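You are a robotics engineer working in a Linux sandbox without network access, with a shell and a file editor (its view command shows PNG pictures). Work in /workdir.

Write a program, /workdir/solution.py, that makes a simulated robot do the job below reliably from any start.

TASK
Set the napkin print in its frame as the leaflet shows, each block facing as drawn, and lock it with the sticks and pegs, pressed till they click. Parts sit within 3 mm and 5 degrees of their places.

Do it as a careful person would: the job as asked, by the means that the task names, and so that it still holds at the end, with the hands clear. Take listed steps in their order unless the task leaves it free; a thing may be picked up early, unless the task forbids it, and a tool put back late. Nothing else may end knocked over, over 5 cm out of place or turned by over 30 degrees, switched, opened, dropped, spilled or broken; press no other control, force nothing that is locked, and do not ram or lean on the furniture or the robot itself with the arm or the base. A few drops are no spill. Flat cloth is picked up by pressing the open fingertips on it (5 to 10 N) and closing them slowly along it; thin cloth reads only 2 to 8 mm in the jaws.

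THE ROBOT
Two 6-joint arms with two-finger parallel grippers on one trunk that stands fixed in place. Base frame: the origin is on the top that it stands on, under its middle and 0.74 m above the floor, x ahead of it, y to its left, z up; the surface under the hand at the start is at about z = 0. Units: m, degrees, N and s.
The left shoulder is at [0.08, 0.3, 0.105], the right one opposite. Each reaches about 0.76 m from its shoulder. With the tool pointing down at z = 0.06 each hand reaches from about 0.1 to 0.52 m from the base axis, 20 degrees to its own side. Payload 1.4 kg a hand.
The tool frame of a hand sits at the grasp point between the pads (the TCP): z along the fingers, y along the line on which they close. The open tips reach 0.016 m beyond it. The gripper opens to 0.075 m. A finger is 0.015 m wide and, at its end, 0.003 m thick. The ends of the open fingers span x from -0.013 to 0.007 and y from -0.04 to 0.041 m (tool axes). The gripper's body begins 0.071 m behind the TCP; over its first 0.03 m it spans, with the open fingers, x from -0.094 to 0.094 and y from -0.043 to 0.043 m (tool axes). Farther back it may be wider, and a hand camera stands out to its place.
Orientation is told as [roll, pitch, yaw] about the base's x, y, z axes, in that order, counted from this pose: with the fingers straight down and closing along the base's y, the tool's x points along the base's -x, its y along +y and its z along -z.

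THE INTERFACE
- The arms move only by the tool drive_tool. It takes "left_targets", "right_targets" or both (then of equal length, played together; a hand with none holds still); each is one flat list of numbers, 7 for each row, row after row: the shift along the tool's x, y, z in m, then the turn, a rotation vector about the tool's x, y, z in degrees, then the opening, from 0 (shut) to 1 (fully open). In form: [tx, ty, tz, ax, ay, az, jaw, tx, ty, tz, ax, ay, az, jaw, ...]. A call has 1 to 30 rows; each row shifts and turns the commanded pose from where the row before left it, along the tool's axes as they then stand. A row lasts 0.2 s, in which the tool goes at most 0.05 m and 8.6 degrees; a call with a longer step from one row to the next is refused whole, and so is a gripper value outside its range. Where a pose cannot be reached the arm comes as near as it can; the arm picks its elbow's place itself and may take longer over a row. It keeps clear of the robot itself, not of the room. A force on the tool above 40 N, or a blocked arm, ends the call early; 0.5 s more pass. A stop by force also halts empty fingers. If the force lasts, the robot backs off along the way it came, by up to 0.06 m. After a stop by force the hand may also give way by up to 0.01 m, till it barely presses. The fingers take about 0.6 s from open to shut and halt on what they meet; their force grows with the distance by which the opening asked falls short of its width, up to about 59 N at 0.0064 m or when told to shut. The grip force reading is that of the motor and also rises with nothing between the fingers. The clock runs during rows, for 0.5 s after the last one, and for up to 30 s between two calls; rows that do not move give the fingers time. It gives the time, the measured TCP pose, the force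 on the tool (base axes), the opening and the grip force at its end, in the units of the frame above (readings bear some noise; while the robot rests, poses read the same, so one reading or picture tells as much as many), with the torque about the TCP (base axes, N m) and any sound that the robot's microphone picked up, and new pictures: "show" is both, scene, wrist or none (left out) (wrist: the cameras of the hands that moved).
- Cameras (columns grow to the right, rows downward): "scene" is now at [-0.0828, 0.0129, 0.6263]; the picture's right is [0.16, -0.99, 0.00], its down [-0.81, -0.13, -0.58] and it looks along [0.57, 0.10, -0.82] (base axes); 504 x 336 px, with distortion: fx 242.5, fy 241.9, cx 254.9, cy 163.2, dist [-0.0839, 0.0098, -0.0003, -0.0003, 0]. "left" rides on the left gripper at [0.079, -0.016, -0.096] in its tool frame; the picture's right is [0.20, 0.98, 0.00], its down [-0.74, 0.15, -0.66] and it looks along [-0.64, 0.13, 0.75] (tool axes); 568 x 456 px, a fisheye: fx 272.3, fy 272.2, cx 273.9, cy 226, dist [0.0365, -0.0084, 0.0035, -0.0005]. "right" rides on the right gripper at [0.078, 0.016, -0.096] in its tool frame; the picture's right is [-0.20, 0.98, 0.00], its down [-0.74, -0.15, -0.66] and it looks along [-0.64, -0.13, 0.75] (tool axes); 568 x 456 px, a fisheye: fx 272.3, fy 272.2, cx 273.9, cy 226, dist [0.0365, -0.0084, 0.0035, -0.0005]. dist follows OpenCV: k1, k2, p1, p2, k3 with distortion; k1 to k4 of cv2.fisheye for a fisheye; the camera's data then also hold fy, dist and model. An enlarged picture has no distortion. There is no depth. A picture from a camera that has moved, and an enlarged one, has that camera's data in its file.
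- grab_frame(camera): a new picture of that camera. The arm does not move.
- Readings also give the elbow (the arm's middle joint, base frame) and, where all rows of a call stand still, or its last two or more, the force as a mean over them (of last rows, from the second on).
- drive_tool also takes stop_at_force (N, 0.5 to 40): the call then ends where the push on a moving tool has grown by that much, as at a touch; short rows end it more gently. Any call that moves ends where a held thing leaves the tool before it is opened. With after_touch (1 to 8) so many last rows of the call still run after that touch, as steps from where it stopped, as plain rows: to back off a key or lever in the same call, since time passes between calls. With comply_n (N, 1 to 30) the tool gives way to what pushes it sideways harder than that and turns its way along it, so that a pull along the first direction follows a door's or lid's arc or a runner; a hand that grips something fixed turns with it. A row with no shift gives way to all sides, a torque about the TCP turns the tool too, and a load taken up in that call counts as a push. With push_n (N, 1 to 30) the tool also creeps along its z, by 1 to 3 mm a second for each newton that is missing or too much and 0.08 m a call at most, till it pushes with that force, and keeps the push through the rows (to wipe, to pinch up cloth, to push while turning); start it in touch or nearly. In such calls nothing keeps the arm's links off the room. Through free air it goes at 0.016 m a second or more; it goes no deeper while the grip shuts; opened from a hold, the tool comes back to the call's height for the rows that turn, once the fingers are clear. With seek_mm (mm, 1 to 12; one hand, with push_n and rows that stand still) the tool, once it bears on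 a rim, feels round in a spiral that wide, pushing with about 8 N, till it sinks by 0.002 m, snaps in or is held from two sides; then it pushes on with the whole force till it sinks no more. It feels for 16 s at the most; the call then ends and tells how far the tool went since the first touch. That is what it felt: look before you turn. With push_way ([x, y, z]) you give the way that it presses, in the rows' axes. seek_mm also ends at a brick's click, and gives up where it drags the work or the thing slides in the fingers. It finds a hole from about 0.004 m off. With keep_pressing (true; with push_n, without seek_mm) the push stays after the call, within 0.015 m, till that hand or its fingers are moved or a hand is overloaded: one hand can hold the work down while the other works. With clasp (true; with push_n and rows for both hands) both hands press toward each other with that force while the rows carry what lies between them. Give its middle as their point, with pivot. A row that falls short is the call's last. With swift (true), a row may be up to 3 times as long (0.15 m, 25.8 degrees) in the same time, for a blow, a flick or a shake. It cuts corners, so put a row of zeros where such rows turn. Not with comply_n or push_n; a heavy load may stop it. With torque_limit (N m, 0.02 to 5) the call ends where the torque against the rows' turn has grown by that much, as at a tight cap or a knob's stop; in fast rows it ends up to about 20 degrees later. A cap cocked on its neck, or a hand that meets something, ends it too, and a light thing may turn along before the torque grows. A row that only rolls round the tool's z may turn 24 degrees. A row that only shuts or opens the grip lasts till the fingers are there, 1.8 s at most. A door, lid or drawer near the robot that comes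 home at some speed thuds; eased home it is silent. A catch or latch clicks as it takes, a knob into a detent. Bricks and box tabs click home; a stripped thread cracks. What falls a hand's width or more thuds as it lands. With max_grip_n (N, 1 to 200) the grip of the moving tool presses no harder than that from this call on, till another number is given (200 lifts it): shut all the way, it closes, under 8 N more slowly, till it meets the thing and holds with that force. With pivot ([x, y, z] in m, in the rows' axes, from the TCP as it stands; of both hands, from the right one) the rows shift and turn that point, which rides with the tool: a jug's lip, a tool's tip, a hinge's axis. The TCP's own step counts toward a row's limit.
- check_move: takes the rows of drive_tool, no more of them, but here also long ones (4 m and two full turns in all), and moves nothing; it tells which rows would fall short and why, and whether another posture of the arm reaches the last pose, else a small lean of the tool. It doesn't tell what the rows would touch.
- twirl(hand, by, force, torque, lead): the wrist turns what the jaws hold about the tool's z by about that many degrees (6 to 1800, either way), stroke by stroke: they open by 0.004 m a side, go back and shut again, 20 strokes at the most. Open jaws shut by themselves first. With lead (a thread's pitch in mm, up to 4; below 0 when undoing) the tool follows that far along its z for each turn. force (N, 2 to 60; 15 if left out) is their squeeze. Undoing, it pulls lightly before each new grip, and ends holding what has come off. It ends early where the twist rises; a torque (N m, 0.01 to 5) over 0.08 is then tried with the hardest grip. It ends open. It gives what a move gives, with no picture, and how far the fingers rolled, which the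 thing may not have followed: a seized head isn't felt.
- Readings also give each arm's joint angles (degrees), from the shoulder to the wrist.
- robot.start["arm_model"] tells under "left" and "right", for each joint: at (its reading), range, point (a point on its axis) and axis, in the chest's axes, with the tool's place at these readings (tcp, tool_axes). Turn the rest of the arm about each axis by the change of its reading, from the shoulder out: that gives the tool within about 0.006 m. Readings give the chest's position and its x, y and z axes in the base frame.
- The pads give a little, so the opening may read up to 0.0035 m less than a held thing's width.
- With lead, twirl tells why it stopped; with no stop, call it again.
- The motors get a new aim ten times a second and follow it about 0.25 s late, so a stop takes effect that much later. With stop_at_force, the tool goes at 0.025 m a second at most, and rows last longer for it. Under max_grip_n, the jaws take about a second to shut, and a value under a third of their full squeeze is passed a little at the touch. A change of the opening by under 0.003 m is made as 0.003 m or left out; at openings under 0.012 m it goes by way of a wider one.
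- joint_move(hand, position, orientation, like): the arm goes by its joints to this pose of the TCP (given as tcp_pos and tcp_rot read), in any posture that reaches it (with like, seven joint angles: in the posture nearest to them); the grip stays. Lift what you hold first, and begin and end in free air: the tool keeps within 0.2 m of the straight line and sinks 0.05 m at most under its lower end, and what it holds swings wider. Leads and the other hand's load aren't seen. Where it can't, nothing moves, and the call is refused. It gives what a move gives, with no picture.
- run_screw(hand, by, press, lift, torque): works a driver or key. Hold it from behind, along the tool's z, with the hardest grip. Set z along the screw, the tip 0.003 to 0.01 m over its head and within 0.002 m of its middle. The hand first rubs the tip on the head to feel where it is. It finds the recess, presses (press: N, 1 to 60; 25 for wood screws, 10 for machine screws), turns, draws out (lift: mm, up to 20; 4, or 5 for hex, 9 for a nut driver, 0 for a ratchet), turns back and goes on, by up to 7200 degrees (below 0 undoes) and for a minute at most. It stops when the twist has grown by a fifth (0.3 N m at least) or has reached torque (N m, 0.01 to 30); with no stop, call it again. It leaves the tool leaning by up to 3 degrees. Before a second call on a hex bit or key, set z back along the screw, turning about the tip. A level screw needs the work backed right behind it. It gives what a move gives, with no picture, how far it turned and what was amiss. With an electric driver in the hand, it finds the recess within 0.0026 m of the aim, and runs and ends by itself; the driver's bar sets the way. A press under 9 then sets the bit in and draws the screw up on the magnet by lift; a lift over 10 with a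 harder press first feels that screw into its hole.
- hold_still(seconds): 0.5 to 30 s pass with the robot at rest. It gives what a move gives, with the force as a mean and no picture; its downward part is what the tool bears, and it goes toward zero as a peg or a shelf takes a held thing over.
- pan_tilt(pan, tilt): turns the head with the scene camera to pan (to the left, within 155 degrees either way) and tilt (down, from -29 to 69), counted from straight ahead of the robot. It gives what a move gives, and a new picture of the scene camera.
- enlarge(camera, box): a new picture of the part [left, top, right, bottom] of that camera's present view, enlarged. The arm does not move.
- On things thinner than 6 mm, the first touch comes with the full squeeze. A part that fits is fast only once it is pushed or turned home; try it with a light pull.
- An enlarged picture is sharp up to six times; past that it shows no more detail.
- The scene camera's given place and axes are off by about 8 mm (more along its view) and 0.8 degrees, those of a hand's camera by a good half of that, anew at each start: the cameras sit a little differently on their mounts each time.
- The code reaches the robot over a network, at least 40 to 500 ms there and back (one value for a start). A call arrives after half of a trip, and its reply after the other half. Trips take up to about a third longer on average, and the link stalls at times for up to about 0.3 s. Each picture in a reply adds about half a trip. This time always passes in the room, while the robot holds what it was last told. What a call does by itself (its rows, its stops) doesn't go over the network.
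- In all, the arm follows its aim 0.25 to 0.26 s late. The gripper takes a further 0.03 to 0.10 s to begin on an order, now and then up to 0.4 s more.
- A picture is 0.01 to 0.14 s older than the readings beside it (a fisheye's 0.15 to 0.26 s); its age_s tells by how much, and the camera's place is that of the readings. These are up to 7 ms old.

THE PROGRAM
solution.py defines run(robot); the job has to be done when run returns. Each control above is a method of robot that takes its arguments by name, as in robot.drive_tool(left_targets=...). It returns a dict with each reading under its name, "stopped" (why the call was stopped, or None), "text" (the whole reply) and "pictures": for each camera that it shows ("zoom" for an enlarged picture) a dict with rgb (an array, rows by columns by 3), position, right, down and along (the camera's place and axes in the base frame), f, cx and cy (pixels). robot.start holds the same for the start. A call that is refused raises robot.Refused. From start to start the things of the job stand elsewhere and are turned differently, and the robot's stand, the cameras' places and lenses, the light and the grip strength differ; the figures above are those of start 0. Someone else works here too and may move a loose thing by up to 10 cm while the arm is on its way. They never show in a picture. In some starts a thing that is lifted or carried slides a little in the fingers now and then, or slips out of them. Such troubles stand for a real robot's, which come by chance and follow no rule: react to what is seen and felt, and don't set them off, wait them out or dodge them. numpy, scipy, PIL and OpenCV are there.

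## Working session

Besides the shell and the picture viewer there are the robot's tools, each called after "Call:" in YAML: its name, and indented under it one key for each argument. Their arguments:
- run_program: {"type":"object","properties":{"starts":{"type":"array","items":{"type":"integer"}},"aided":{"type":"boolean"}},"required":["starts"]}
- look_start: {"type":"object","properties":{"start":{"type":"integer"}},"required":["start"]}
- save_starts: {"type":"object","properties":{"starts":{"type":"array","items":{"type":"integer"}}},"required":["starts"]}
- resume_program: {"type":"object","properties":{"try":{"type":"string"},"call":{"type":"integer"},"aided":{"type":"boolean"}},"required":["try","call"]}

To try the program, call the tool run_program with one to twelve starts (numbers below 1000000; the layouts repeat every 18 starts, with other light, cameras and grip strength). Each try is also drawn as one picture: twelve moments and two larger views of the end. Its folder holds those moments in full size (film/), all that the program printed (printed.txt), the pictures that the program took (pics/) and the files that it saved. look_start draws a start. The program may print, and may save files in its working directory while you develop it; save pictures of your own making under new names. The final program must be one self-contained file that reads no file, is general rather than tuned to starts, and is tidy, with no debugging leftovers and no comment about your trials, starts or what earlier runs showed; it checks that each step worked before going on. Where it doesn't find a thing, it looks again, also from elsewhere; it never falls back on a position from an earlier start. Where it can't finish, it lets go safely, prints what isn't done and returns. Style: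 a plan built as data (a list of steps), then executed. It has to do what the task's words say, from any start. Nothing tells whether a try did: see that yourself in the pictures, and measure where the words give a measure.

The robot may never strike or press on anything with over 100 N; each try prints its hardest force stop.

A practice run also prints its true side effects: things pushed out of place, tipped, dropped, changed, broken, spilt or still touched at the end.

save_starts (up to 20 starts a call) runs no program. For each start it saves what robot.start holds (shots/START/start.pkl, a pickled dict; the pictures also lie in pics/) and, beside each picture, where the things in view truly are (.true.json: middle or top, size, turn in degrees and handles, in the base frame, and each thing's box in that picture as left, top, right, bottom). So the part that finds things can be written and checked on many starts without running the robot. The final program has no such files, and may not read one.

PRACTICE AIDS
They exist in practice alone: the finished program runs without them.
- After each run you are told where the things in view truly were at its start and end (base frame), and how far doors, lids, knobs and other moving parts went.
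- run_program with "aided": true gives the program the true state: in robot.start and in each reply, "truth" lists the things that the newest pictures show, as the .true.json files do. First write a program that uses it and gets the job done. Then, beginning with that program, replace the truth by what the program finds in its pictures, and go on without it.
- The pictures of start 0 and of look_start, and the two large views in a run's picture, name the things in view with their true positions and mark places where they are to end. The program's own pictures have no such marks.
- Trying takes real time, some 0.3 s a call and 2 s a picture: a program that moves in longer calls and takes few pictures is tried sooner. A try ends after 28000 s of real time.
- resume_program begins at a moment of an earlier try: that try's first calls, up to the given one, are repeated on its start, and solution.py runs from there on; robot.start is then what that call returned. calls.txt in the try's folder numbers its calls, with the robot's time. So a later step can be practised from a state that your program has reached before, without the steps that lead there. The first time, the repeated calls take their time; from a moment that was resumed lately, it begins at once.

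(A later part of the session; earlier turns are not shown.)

View /workdir/pics/leaf.png

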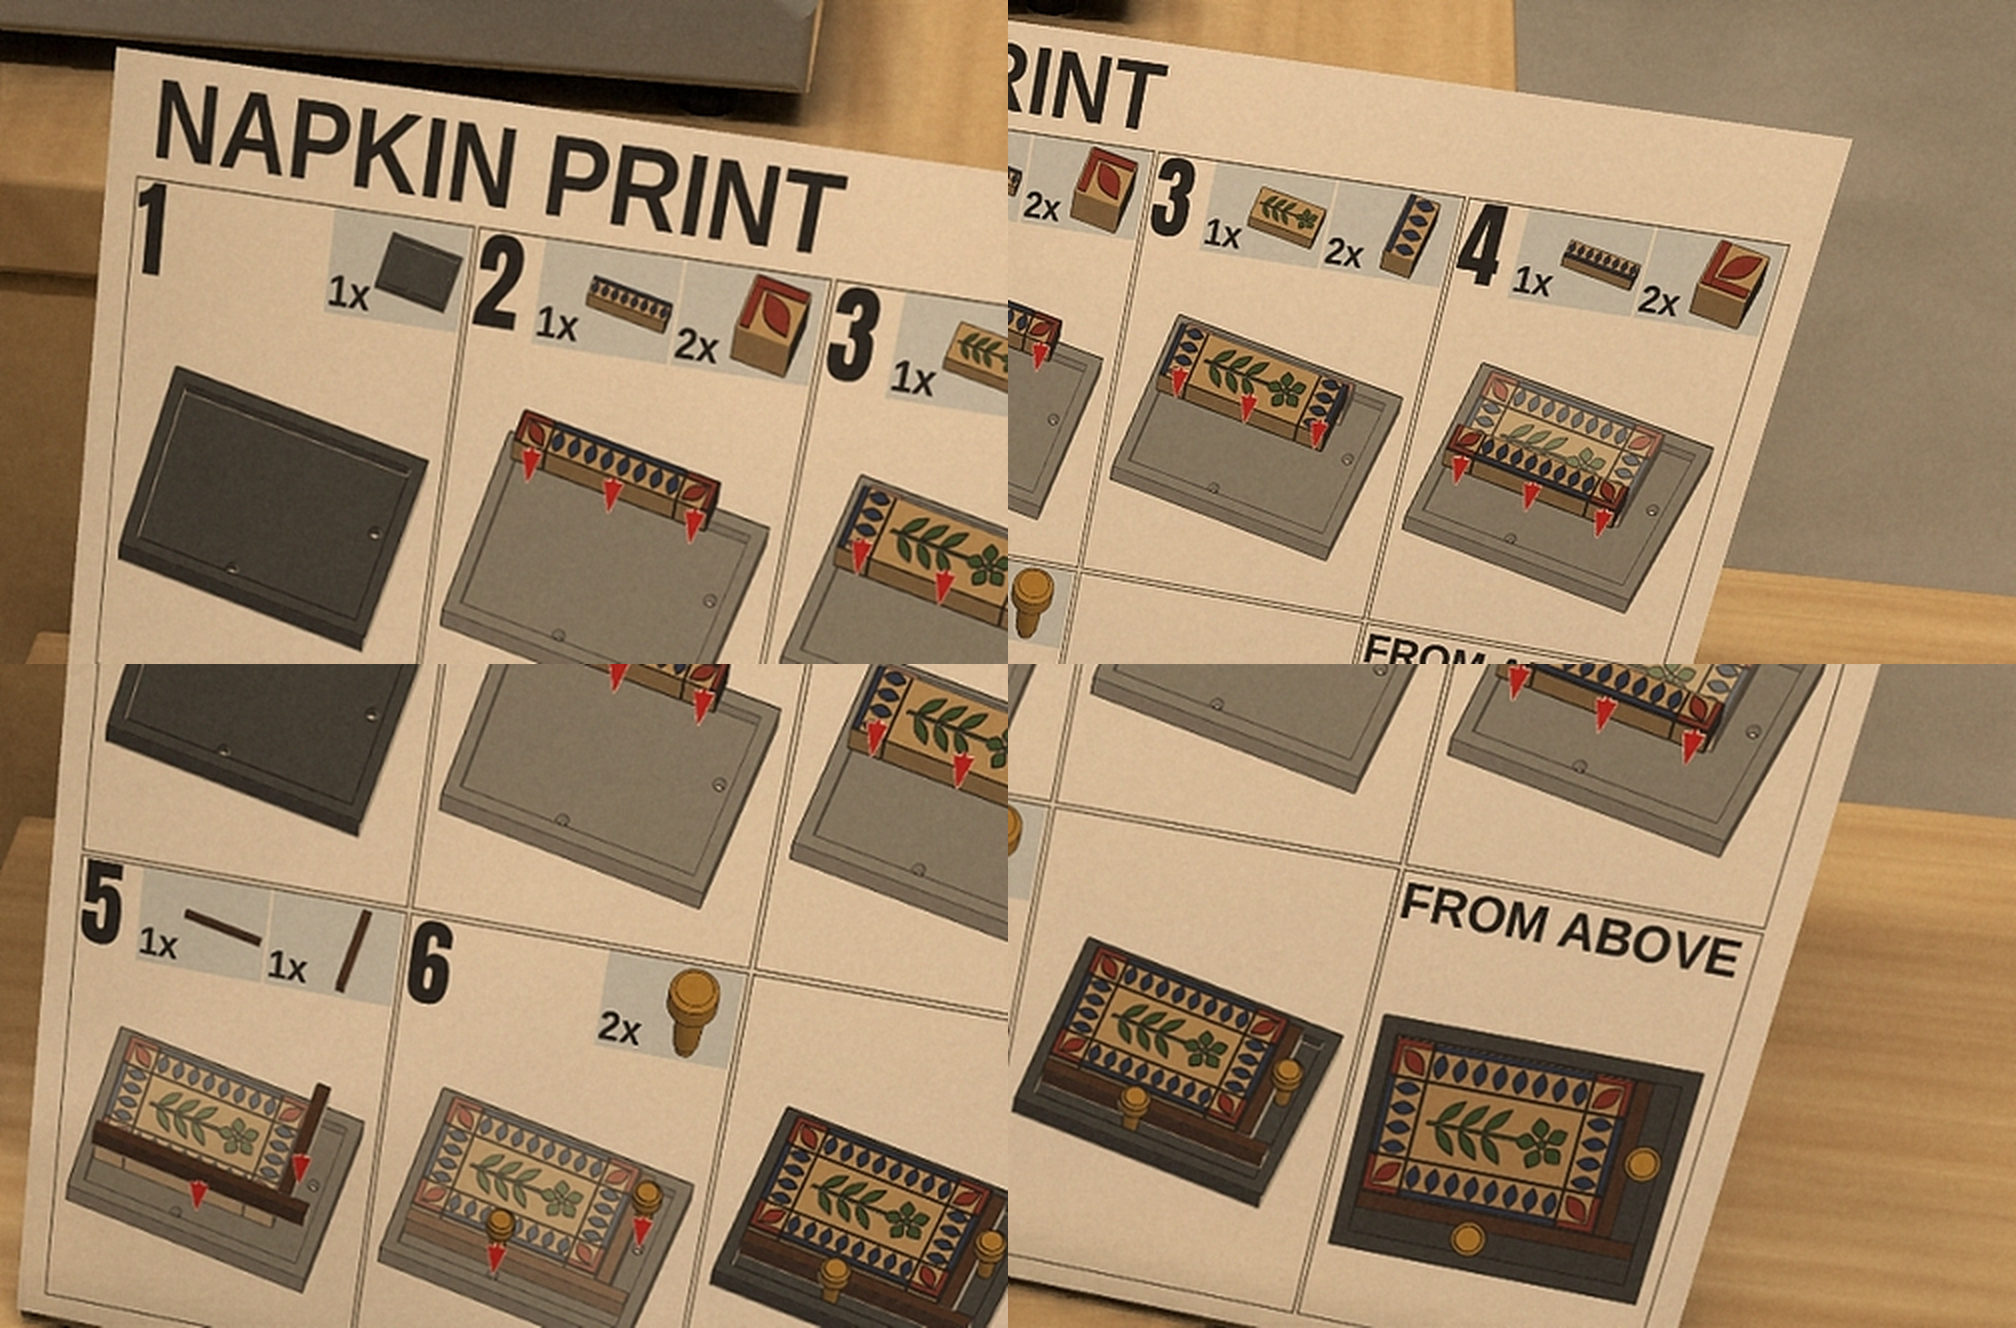

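View /workdir/pics/parts.png

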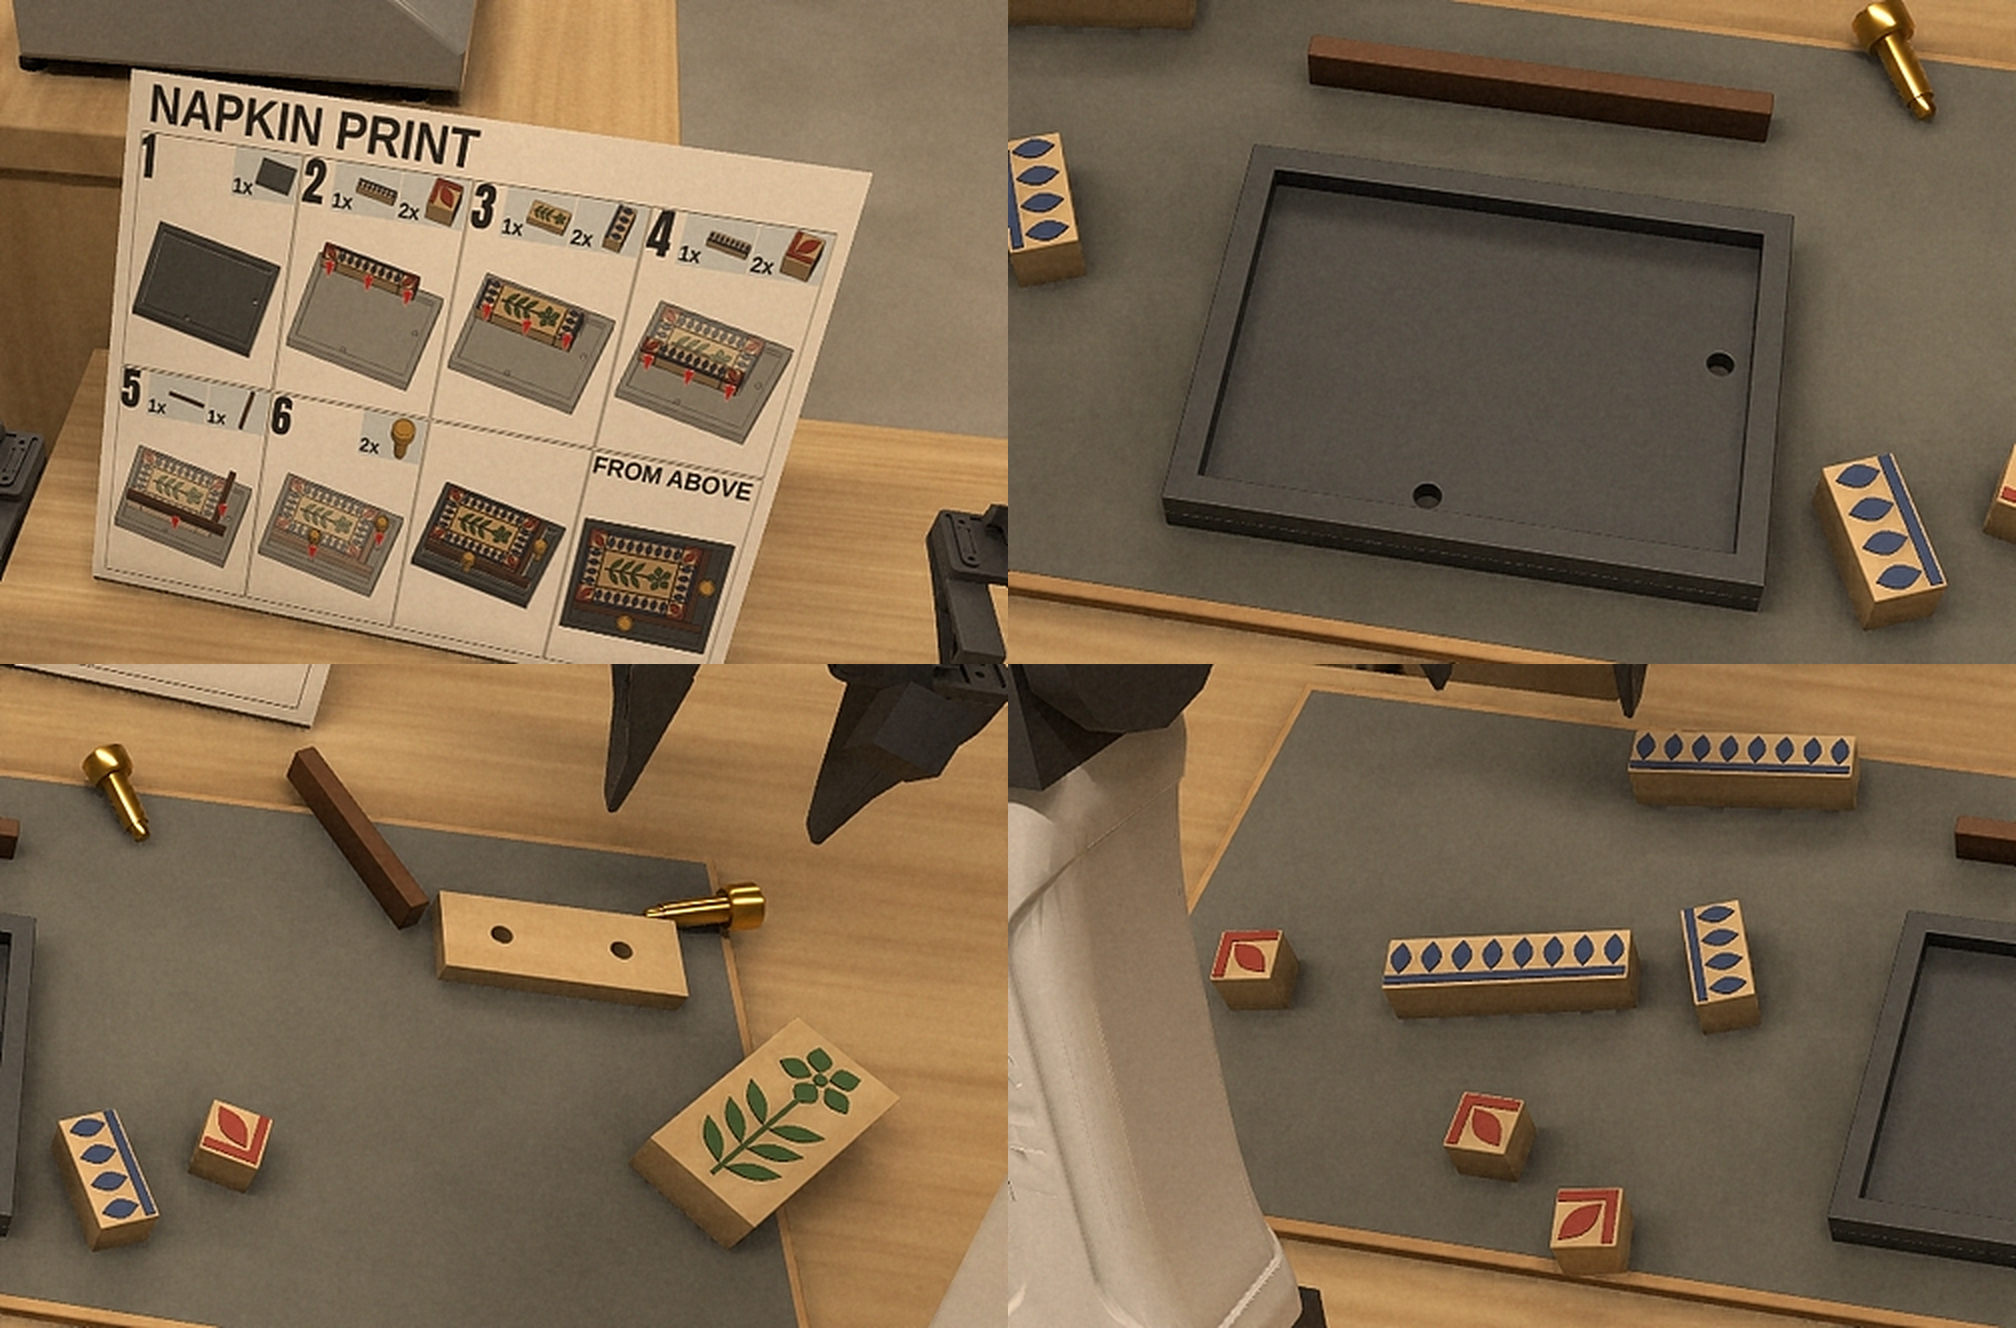

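```bash
cd /workdir; python3 -c "
import json
for i in range(18):
    T={}
    for c in ('scene','left','right'):
        for t in json.load(open(f'shots/{i}/pics/000_{c}.true.json'))['things']:
            T[(t['name'],tuple(t['centre']))]=t
    print('--',i,len(T))
    s=''
    for k in sorted(T):
        t=T[k]
        if 'dress' in t['name']: continue
        n=''.join(w[0] for w in t['name'].split())
        s+='%s %s y%d%s; '%(n,[round(v*1000) for v in t['centre']],t['yaw'],' T%d'%t['tilt'] if t['tilt'] else '')
    print(s)
"
cat > solution.py <<'E'
import numpy as np, cv2
from PIL import Image
def run(robot):
    r = robot.pan_tilt(pan=0, tilt=45)
    r = robot.enlarge(camera="scene", box=[150,40,350,190])
    r = robot.enlarge(camera="scene", box=[240,100,340,170])
E
```

```text
-- 0 16
cb [203, 230, 21] y-169; cb [235, 280, 21] y-90; cb [267, -129, 21] y76; cb [294, 399, 21] y-79; fb [309, -340, 21] y-45; lbb [309, 296, 21] y103; lbb [430, 232, 21] y97; lls [410, 50, 18] y-90; pf [290, 50, 19] y-90; ppb [325, 50, 11] y-90; sbb [244, -80, 21] y-157; sbb [326, 215, 21] y23; sls [437, -186, 18] y-150; tp [420, -334, 17] y149 T80; tp [445, -81, 17] y-103 T80; 
-- 1 16
cb [170, 19, 12] y111 T90; cb [276, 246, 21] y-78; cb [315, 311, 21] y134; cb [439, 219, 21] y-52; fb [215, -268, 21] y6; lbb [333, 455, 21] y42; lbb [423, 296, 21] y149; lls [437, 12, 18] y124; pf [290, 100, 19] y-90; pl [641, 50, 133] y-85; ppb [325, 100, 11] y-90; sbb [304, -63, 21] y-23; sbb [365, -101, 21] y-119; sls [474, -267, 16] y-143 T10; tp [275, -170, 17] y-19 T80; tp [369, -297, 16] y-90 T76; 
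-- 2 16
cb [166, 256, 12] y29 T90; cb [172, 145, 15] y115 T25; cb [243, 398, 21] y7; cb [330, 207, 21] y-63; fb [428, -162, 21] y73; lbb [308, 285, 21] y-54; lbb [399, 233, 21] y116; lls [494, 49, 5] y-94 T90; pf [290, 50, 19] y-90; pl [629, -25, 133] y-84; ppb [325, 50, 11] y-90; sbb [276, -131, 21] y-155; sbb [330, -115, 21] y-90; sls [303, -244, 18] y158; tp [223, -191, 17] y-142 T80; tp [346, -168, 17] y-160 T80; 
-- 3 16
cb [183, 165, 18] y-41 T34; cb [262, 360, 21] y87; cb [284, 237, 21] y-109; cb [485, 300, 12] y52 T90; fb [261, -220, 21] y61; lbb [233, 456, 21] y5; lbb [363, 260, 21] y117; lls [419, 33, 18] y-92; pf [290, 100, 19] y-90; pl [627, 44, 133] y-80; ppb [325, 100, 11] y-90; sbb [245, -65, 21] y0; sbb [354, -44, 21] y-166; sls [319, -317, 5] y-10 T90; tp [422, -345, 8] y-58 T80; tp [465, -213, 13] y-33 T64; 
-- 4 16
cb [175, 88, 15] y-101 T27; cb [175, 332, 16] y126 T22; cb [246, 463, 21] y128; cb [415, 240, 21] y-101; fb [235, -113, 21] y4; lbb [342, 434, 21] y58; lbb [359, 273, 21] y-75; lls [440, 37, 18] y79; pf [290, 100, 19] y-90; pl [608, 65, 133] y-86; ppb [325, 100, 11] y-90; sbb [268, -38, 21] y92; sbb [362, -74, 21] y175; sls [308, -312, 16] y-59 T9; tp [319, -219, 17] y-161 T80; tp [320, -167, 17] y-70 T80; 
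-- 5 16
cb [84, 44, 12] y-58; cb [248, 360, 21] y-24; cb [270, 452, 21] y-137; cb [305, 228, 21] y-19; fb [295, -203, 21] y-90; lbb [335, 375, 21] y122; lbb [386, 262, 21] y-1; lls [410, 100, 18] y-90; pf [290, 100, 19] y-90; pl [643, 42, 133] y-86; ppb [325, 100, 11] y-90; sbb [262, -38, 21] y58; sbb [386, -48, 21] y162; sls [398, -143, 18] y-5; tp [391, -334, 8] y-179 T80; tp [467, -35, 13] y-12 T64; 
-- 6 16
cb [94, 15, 12] y-77; cb [242, 289, 21] y-69; cb [294, 328, 21] y142; cb [304, 440, 21] y154; fb [205, -223, 21] y-35; lbb [222, 483, 21] y159; lbb [354, 265, 21] y-90; lls [405, 7, 18] y-76; pf [240, 100, 19] y-90; pl [593, 109, 133] y-102; ppb [275, 100, 11] y-90; sbb [219, -85, 21] y92; sbb [331, -100, 21] y-176; sls [428, -246, 16] y-178 T8; tp [386, -200, 17] y76 T80; tp [404, -137, 17] y-35 T80; 
-- 7 16
cb [161, 168, 12] y-111 T90; cb [270, -41, 21] y-2; cb [417, 318, 21] y-69; cb [484, 220, 12] y-120 T90; fb [256, -210, 21] y84; lbb [286, 477, 21] y-61; lbb [316, 287, 21] y-35; lls [410, 100, 18] y-90; pf [290, 100, 19] y-90; pl [640, 29, 133] y-86; ppb [325, 100, 11] y-90; sbb [381, -96, 21] y44; sbb [401, -31, 21] y-136; sls [399, -340, 14] y-82 T6; tp [355, -247, 17] y-47 T80; tp [466, -215, 13] y-30 T64; 
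-- 8 16
cb [118, 300, 12] y-123 T90; cb [133, 166, 18] y120 T35; cb [229, 215, 21] y118; cb [289, 266, 21] y-109; fb [227, -194, 21] y-44; lbb [286, 411, 21] y79; lbb [385, 216, 21] y174; lls [397, 77, 18] y-79; pf [240, 50, 19] y-90; pl [587, 42, 133] y-84; ppb [275, 50, 11] y-90; sbb [235, -95, 21] y33; sbb [374, -159, 21] y49; sls [177, -315, 18] y-25; tp [379, -232, 22] y-13 T98; tp [436, -281, 8] y63 T80; 
-- 9 16
cb [205, 171, 21] y45; cb [238, 341, 21] y-111; cb [390, 109, 21] y115; cb [448, 192, 21] y27; fb [235, -239, 21] y75; lbb [309, 189, 21] y-99; lbb [322, 338, 21] y21; lls [427, -96, 18] y-89; pl [624, -62, 133] y-87; ppb [325, 0, 11] y-90; sbb [240, -139, 21] y89; sbb [381, -162, 21] y157; sls [388, -216, 18] y-4; tp [298, -375, 17] y-6 T80; tp [463, -259, 14] y14 T101; 
-- 10 16
cb [154, 315, 12] y121; cb [163, 200, 12] y-107 T90; cb [300, 260, 21] y180; cb [489, 304, 12] y-78 T90; fb [254, -218, 21] y95; lbb [294, 321, 21] y-10; lbb [400, 271, 21] y65; lls [413, 6, 18] y-85; pf [290, 100, 19] y-90; pl [626, 64, 133] y-101; ppb [325, 100, 11] y-90; sbb [245, -65, 21] y0; sbb [333, -87, 21] y141; sls [435, -314, 15] y-28 T13; tp [451, -259, 17] y-145 T80; tp [467, -91, 14] y-94 T99; 
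-- 11 16
cb [155, 159, 12] y-41; cb [222, 362, 21] y-4; cb [259, 379, 21] y-87; cb [418, 174, 21] y49; fb [322, -324, 21] y74; lbb [315, 323, 21] y-91; lbb [338, 163, 21] y-115; lls [433, 54, 18] y-76; pl [599, -62, 133] y-90; ppb [325, 0, 11] y-90; sbb [241, -134, 21] y-139; sbb [369, -161, 21] y93; sls [456, -334, 18] y-75; tp [409, -428, 8] y-128 T80; tp [415, -239, 17] y23 T80; 
-- 12 16
cb [142, 68, 12] y6; cb [231, 198, 21] y11; cb [255, 146, 21] y120; cb [488, 76, 12] y-113 T90; fb [262, -298, 21] y78; lbb [224, 324, 21] y33; lbb [377, 120, 21] y114; lls [446, -56, 18] y118; pf [290, -50, 19] y-90; ppb [325, -50, 11] y-90; sbb [255, -193, 21] y116; sbb [344, -224, 21] y35; sls [368, -510, 9] y-156; tp [262, -428, 17] y-7 T80; tp [459, -210, 15] y-17 T104; 
-- 13 16
cb [209, 205, 21] y30; cb [245, 361, 21] y113; cb [300, 160, 21] y180; cb [313, 373, 21] y-162; fb [254, -332, 21] y-111; lbb [300, 270, 21] y-90; lbb [397, 187, 21] y-4; lls [420, 62, 18] y81; pf [290, 0, 19] y-90; ppb [325, 0, 11] y-90; sbb [331, -143, 21] y134; sbb [430, -164, 21] y119; sls [455, -269, 18] y81; tp [329, -309, 17] y-129 T80; tp [501, -467, 8] y-172 T80; 
-- 14 16
cb [220, 296, 21] y-56; cb [255, 444, 21] y105; cb [346, -61, 21] y11; cb [450, 290, 21] y168; fb [284, -170, 21] y72; lbb [297, 332, 21] y-93; lbb [343, 287, 21] y-90; lls [414, 132, 18] y-112; pf [290, 100, 19] y-90; pl [608, 71, 133] y-84; ppb [325, 100, 11] y-90; sbb [245, -65, 21] y0; sbb [398, -32, 21] y82; sls [322, -296, 18] y-55; tp [393, -324, 8] y42 T80; tp [442, -51, 17] y-83 T80; 
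-- 15 16
cb [169, 91, 12] y-161; cb [253, 491, 21] y-108; cb [274, 239, 21] y-140; cb [305, 369, 21] y87; fb [163, -128, 17] y-107 T8; lbb [229, 319, 21] y57; lbb [371, 267, 21] y105; lls [419, 196, 18] y91; pf [290, 100, 19] y-90; pl [636, 96, 133] y-77; ppb [325, 100, 11] y-90; sbb [353, -56, 21] y85; sbb [410, -49, 21] y-53; sls [359, -325, 5] y19 T90; tp [284, -266, 17] y-140 T80; tp [360, -239, 24] y153 T102; 
-- 16 16
cb [151, 138, 12] y18; cb [227, 362, 21] y119; cb [405, 218, 21] y-37; cb [416, 312, 21] y-73; fb [290, -179, 21] y175; lbb [316, 462, 21] y2; lbb [330, 267, 21] y-109; lls [455, 163, 18] y-90; pf [290, 100, 19] y-90; pl [619, 89, 133] y-93; ppb [325, 100, 11] y-90; sbb [302, -109, 21] y-154; sbb [379, -39, 21] y-149; sls [273, -256, 18] y-12; tp [349, -282, 17] y92 T80; tp [432, -112, 17] y-99 T80; 
-- 17 16
cb [146, 17, 12] y37; cb [253, 270, 21] y76; cb [406, 123, 21] y89; cb [413, 82, 21] y-38; fb [260, -450, 21] y-81; lbb [127, 144, 12] y-48; lbb [331, 87, 21] y-94; lls [430, -140, 18] y-72; pf [290, -100, 19] y-90; pl [604, -179, 133] y-88; ppb [325, -100, 11] y-90; sbb [323, -283, 21] y66; sbb [404, -308, 21] y132; sls [319, -413, 18] y77; tp [369, -486, 17] y-8 T80; tp [448, -366, 17] y28 T79; 
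```

Call:
run_program:
  starts: [1,3,20,41]

```text
start 1: the program ran to its end; ended at 3 s after 3 calls; force stops 0; side effects: none; picture: runs/003_start1/film.png
truly, at the start (base frame, m): corner block middle [0.17, 0.019, 0.012], turned 111.0 degrees; corner block middle [0.315, 0.311, 0.021], turned 134.0 degrees; corner block middle [0.439, 0.219, 0.021], turned -52.0 degrees; corner block middle [0.276, 0.246, 0.021], turned -78.0 degrees; long border block middle [0.423, 0.296, 0.021], turned 149.0 degrees; long border block middle [0.333, 0.455, 0.021], turned 42.0 degrees; short border block middle [0.304, -0.063, 0.021], turned -23.0 degrees; short border block middle [0.365, -0.101, 0.021], turned -119.0 degrees; flower block middle [0.215, -0.268, 0.021], turned 6.0 degrees; long locking stick middle [0.437, 0.012, 0.018], turned 124.0 degrees; short locking stick middle [0.474, -0.267, 0.016], turned -143.0 degrees; taper peg middle [0.369, -0.297, 0.016], turned -90.0 degrees; taper peg middle [0.275, -0.17, 0.017], turned -19.0 degrees; printing parts board middle [0.325, 0.1, 0.011], turned -90.0 degrees; printing frame middle [0.29, 0.1, 0.019], turned -90.0 degrees; printing leaflet middle [0.641, 0.05, 0.133], turned -85.0 degrees
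truly, at the end (base frame, m): corner block middle [0.17, 0.019, 0.012], turned 111.0 degrees; corner block middle [0.315, 0.311, 0.021], turned 134.0 degrees; corner block middle [0.439, 0.219, 0.021], turned -52.0 degrees; corner block middle [0.276, 0.246, 0.021], turned -78.0 degrees; long border block middle [0.423, 0.296, 0.021], turned 149.0 degrees; long border block middle [0.333, 0.455, 0.021], turned 42.0 degrees; short border block middle [0.304, -0.063, 0.021], turned -23.0 degrees; short border block middle [0.365, -0.101, 0.021], turned -119.0 degrees; flower block middle [0.215, -0.268, 0.021], turned 6.0 degrees; long locking stick middle [0.437, 0.012, 0.018], turned 124.0 degrees; short locking stick middle [0.474, -0.267, 0.016], turned -143.0 degrees; taper peg middle [0.369, -0.297, 0.016], turned -90.0 degrees; taper peg middle [0.275, -0.17, 0.017], turned -19.0 degrees; printing parts board middle [0.325, 0.1, 0.011], turned -90.0 degrees; printing frame middle [0.29, 0.1, 0.019], turned -90.0 degrees; printing leaflet middle [0.641, 0.05, 0.133], turned -85.0 degrees

start 3: the program ran to its end; ended at 2 s after 3 calls; force stops 0; side effects: none; picture: runs/003_start3/film.png
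truly, at the start (base frame, m): corner block middle [0.183, 0.165, 0.018], turned -41.0 degrees; corner block middle [0.485, 0.3, 0.012], turned 52.0 degrees; corner block middle [0.262, 0.36, 0.021], turned 87.0 degrees; corner block middle [0.284, 0.237, 0.021], turned -109.0 degrees; long border block middle [0.363, 0.26, 0.021], turned 117.0 degrees; long border block middle [0.233, 0.456, 0.021], turned 5.0 degrees; short border block middle [0.245, -0.065, 0.021], turned 0.0 degrees; short border block middle [0.354, -0.044, 0.021], turned -166.0 degrees; flower block middle [0.261, -0.22, 0.021], turned 61.0 degrees; long locking stick middle [0.419, 0.033, 0.018], turned -92.0 degrees; short locking stick middle [0.319, -0.317, 0.005], turned -10.0 degrees; taper peg middle [0.465, -0.213, 0.013], turned -33.0 degrees; taper peg middle [0.422, -0.345, 0.008], turned -58.0 degrees; printing parts board middle [0.325, 0.1, 0.011], turned -90.0 degrees; printing frame middle [0.29, 0.1, 0.019], turned -90.0 degrees; printing leaflet middle [0.627, 0.044, 0.133], turned -80.0 degrees
truly, at the end (base frame, m): corner block middle [0.183, 0.165, 0.018], turned -41.0 degrees; corner block middle [0.485, 0.3, 0.012], turned 52.0 degrees; corner block middle [0.262, 0.36, 0.021], turned 87.0 degrees; corner block middle [0.284, 0.237, 0.021], turned -109.0 degrees; long border block middle [0.363, 0.26, 0.021], turned 117.0 degrees; long border block middle [0.233, 0.456, 0.021], turned 5.0 degrees; short border block middle [0.245, -0.065, 0.021], turned 0.0 degrees; short border block middle [0.354, -0.044, 0.021], turned -166.0 degrees; flower block middle [0.261, -0.22, 0.021], turned 61.0 degrees; long locking stick middle [0.419, 0.033, 0.018], turned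 -92.0 degrees; short locking stick middle [0.319, -0.317, 0.005], turned -10.0 degrees; taper peg middle [0.465, -0.213, 0.013], turned -33.0 degrees; taper peg middle [0.422, -0.345, 0.008], turned -58.0 degrees; printing parts board middle [0.325, 0.1, 0.011], turned -90.0 degrees; printing frame middle [0.29, 0.1, 0.019], turned -90.0 degrees; printing leaflet middle [0.627, 0.044, 0.133], turned -80.0 degrees

start 20: the program ran to its end; ended at 3 s after 3 calls; force stops 0; side effects: none; picture: runs/003_start20/film.png
truly, at the start (base frame, m): corner block middle [0.172, 0.145, 0.015], turned 115.0 degrees; corner block middle [0.166, 0.256, 0.012], turned 29.0 degrees; corner block middle [0.243, 0.398, 0.021], turned 7.0 degrees; corner block middle [0.33, 0.207, 0.021], turned -63.0 degrees; long border block middle [0.399, 0.233, 0.021], turned 116.0 degrees; long border block middle [0.308, 0.285, 0.021], turned -54.0 degrees; short border block middle [0.276, -0.131, 0.021], turned -155.0 degrees; short border block middle [0.33, -0.115, 0.021], turned -90.0 degrees; flower block middle [0.428, -0.162, 0.021], turned 73.0 degrees; long locking stick middle [0.494, 0.049, 0.005], turned -94.0 degrees; short locking stick middle [0.303, -0.244, 0.018], turned 158.0 degrees; taper peg middle [0.223, -0.191, 0.017], turned -142.0 degrees; taper peg middle [0.346, -0.168, 0.017], turned -160.0 degrees; printing parts board middle [0.325, 0.05, 0.011], turned -90.0 degrees; printing frame middle [0.29, 0.05, 0.019], turned -90.0 degrees; printing leaflet middle [0.629, -0.025, 0.133], turned -84.0 degrees
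truly, at the end (base frame, m): corner block middle [0.172, 0.145, 0.015], turned 115.0 degrees; corner block middle [0.166, 0.256, 0.012], turned 29.0 degrees; corner block middle [0.243, 0.398, 0.021], turned 7.0 degrees; corner block middle [0.33, 0.207, 0.021], turned -63.0 degrees; long border block middle [0.399, 0.233, 0.021], turned 116.0 degrees; long border block middle [0.308, 0.285, 0.021], turned -54.0 degrees; short border block middle [0.276, -0.131, 0.021], turned -155.0 degrees; short border block middle [0.33, -0.115, 0.021], turned -90.0 degrees; flower block middle [0.428, -0.162, 0.021], turned 73.0 degrees; long locking stick middle [0.494, 0.049, 0.005], turned -94.0 degrees; short locking stick middle [0.303, -0.244, 0.018], turned 158.0 degrees; taper peg middle [0.223, -0.191, 0.017], turned -142.0 degrees; taper peg middle [0.346, -0.168, 0.017], turned -160.0 degrees; printing parts board middle [0.325, 0.05, 0.011], turned -90.0 degrees; printing frame middle [0.29, 0.05, 0.019], turned -90.0 degrees; printing leaflet middle [0.629, -0.025, 0.133], turned -84.0 degrees

start 41: the program ran to its end; ended at 2 s after 3 calls; force stops 0; side effects: none; picture: runs/003_start41/film.png
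truly, at the start (base frame, m): corner block middle [0.084, 0.044, 0.012], turned -58.0 degrees; corner block middle [0.248, 0.36, 0.021], turned -24.0 degrees; corner block middle [0.27, 0.452, 0.021], turned -137.0 degrees; corner block middle [0.305, 0.228, 0.021], turned -19.0 degrees; long border block middle [0.386, 0.262, 0.021], turned -1.0 degrees; long border block middle [0.335, 0.375, 0.021], turned 122.0 degrees; short border block middle [0.262, -0.038, 0.021], turned 58.0 degrees; short border block middle [0.386, -0.048, 0.021], turned 162.0 degrees; flower block middle [0.295, -0.203, 0.021], turned -90.0 degrees; long locking stick middle [0.41, 0.1, 0.018], turned -90.0 degrees; short locking stick middle [0.398, -0.143, 0.018], turned -5.0 degrees; taper peg middle [0.467, -0.035, 0.013], turned -12.0 degrees; taper peg middle [0.391, -0.334, 0.008], turned -179.0 degrees; printing parts board middle [0.325, 0.1, 0.011], turned -90.0 degrees; printing frame middle [0.29, 0.1, 0.019], turned -90.0 degrees; printing leaflet middle [0.643, 0.042, 0.133], turned -86.0 degrees
truly, at the end (base frame, m): corner block middle [0.084, 0.044, 0.012], turned -58.0 degrees; corner block middle [0.248, 0.36, 0.021], turned -24.0 degrees; corner block middle [0.27, 0.452, 0.021], turned -137.0 degrees; corner block middle [0.305, 0.228, 0.021], turned -19.0 degrees; long border block middle [0.386, 0.262, 0.021], turned -1.0 degrees; long border block middle [0.335, 0.375, 0.021], turned 122.0 degrees; short border block middle [0.262, -0.038, 0.021], turned 58.0 degrees; short border block middle [0.386, -0.048, 0.021], turned 162.0 degrees; flower block middle [0.295, -0.203, 0.021], turned -90.0 degrees; long locking stick middle [0.41, 0.1, 0.018],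 turned -90.0 degrees; short locking stick middle [0.398, -0.143, 0.018], turned -5.0 degrees; taper peg middle [0.467, -0.035, 0.013], turned -12.0 degrees; taper peg middle [0.391, -0.334, 0.008], turned -179.0 degrees; printing parts board middle [0.325, 0.1, 0.011], turned -90.0 degrees; printing frame middle [0.29, 0.1, 0.019], turned -90.0 degrees; printing leaflet middle [0.643, 0.042, 0.133], turned -86.0 degrees
```

```bash
cd /workdir; python3 -c "
from PIL import Image
W=Image.new('RGB',(504*4,332*2))
for i,s in enumerate([1,3,20,41]):
    W.paste(Image.open(f'runs/003_start{s}/pics/002_zoom.png'),(i*504,0))
    W.paste(Image.open(f'runs/003_start{s}/pics/003_zoom.png'),(i*504,332))
W.save('pics/leaf.png')
"; cat runs/003_start1/calls.txt; ls runs/003_start1/film
```

```text
1 1.5 s pan_tilt
2 2.2 s enlarge
3 2.9 s enlarge
00_0s.png
01_0s.png
02_0s.png
03_2s.png
04_2s.png
05_2s.png
06_2s.png
07_2s.png
08_2s.png
09_3s.png
10_3s.png
11_3s.png
```

View /workdir/pics/leaf.png

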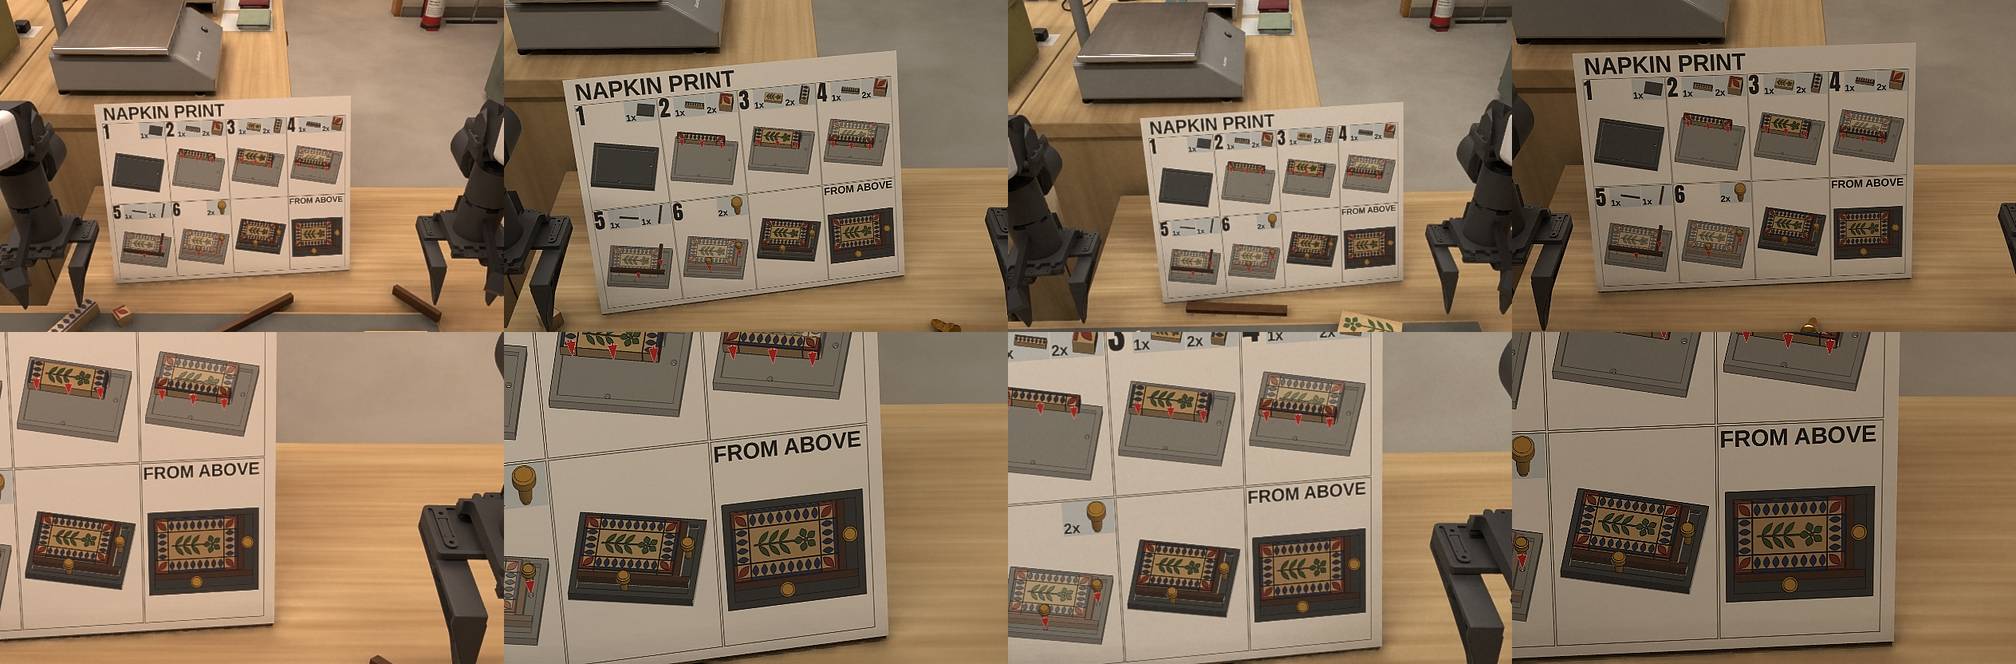

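View /workdir/runs/003_start3/film.png

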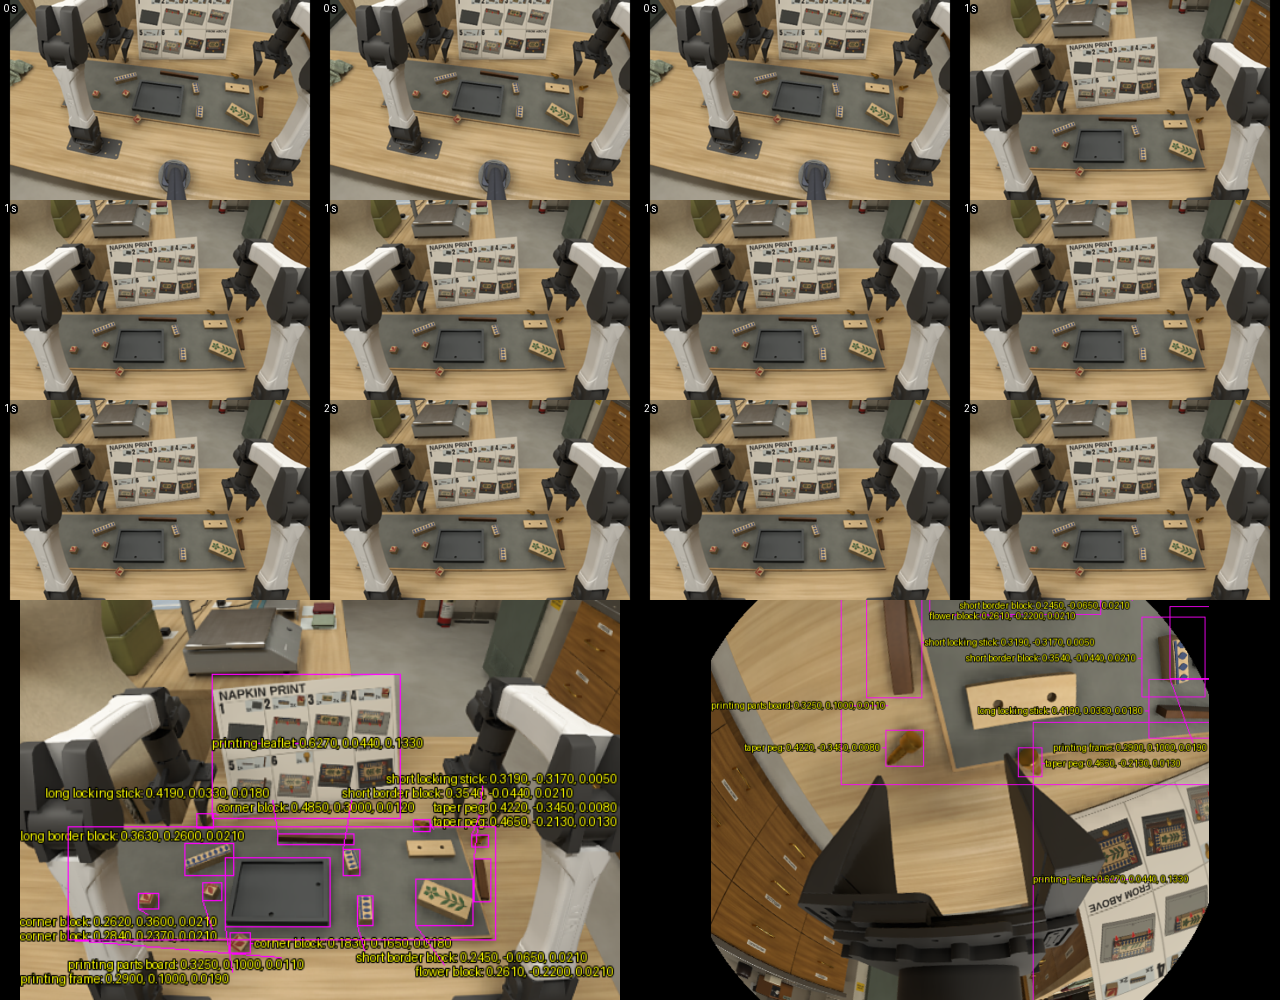

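```bash
mkdir -p /workdir/dev && cd /workdir && cat > dev/base0.py <<'E'
import numpy as np, cv2, pickle
from scipy.spatial.transform import Rotation as Rot
R0=np.diag([-1.,1,-1])
def rpy(r): return Rot.from_euler('xyz',r,degrees=True).as_matrix()@R0
def torpy(R): return Rot.from_matrix(R@R0).as_euler('xyz',degrees=True)
class Arm:
    def __init__(s,robot,h):
        s.robot=robot; s.h=h; s.take(robot.start); s.p=s.mp.copy(); s.R=s.mR.copy(); s.jaw=1.
    def take(s,r):
        s.r=r; s.mp=np.array(r[s.h+'_tcp_pos']); s.mR=rpy(r[s.h+'_tcp_rot'])
    def go(s,p,R=None,jaw=None,step=.03,still=0,quiet=False,**kw):
        R=s.R if R is None else R
        p=np.array(p,float)
        if jaw is not None: s.jaw=jaw
        w=Rot.from_matrix(s.R.T@R).as_rotvec()
        n=max(1,int(np.ceil(max(np.linalg.norm(p-s.p)/step,np.degrees(np.linalg.norm(w))/7))))
        rows=[];d=(p-s.p)/n;Rc=s.R
        for i in range(n):
            rows+=list(Rc.T@d)+list(np.degrees(w/n))+[s.jaw]
            Rc=Rc@Rot.from_rotvec(w/n).as_matrix()
        rows+=[0,0,0,0,0,0,s.jaw]*still
        r=s.robot.drive_tool(**{s.h+'_targets':[float(v) for v in rows]},**kw)
        s.p=p;s.R=R;s.take(r)
        if not quiet: print(s.h,'cmd',np.round(p*1000,1),np.round(torpy(R),1),'err',np.round((s.mp-p)*1000,1),np.round(np.degrees(Rot.from_matrix(s.mR@R.T).as_rotvec()),1),'F',r[s.h+'_force'],'w',r[s.h+'_width'],r['stopped'],'t',r['time'])
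        return r
E
cat > dev/e1.py <<'E'
def run(robot):
    L=Arm(robot,'left'); Rr=Arm(robot,'right')
    r=L.go(L.p,still=2); print(r['text'])
    L.go(L.p,still=2)
    L.go([.33,.10,.10],rpy([0,0,0]),show='both')
    L.go(L.p,still=2); L.go(L.p,still=2)
    for i in range(6): L.go(L.p+[.001,0,0])
    for i in range(6): L.go(L.p-[.001,0,0])
    for i in range(6): L.go(L.p+[0,.001,0])
    for i in range(6): L.go(L.p-[0,.001,0])
    for i in range(6): L.go(L.p+[0,0,.001])
    for i in range(6): L.go(L.p-[0,0,.001])
    L.go([.31,.05,.07],show='both')
    robot.enlarge(camera='left',box=[184,130,384,290])
    robot.enlarge(camera='scene',box=[190,40,350,190])
    L.go([.31,.05,.07],rpy([0,0,-90]),show='both')
    robot.enlarge(camera='scene',box=[190,40,350,190])
    L.go([.33,.25,.10],rpy([0,0,0]),show='wrist')
    Rr.go([.44,-.09,.06],rpy([0,0,60]),show='both')
    robot.enlarge(camera='right',box=[224,130,344,230])
E
cat dev/base0.py dev/e1.py > solution.py
```

```text
(no output)
```

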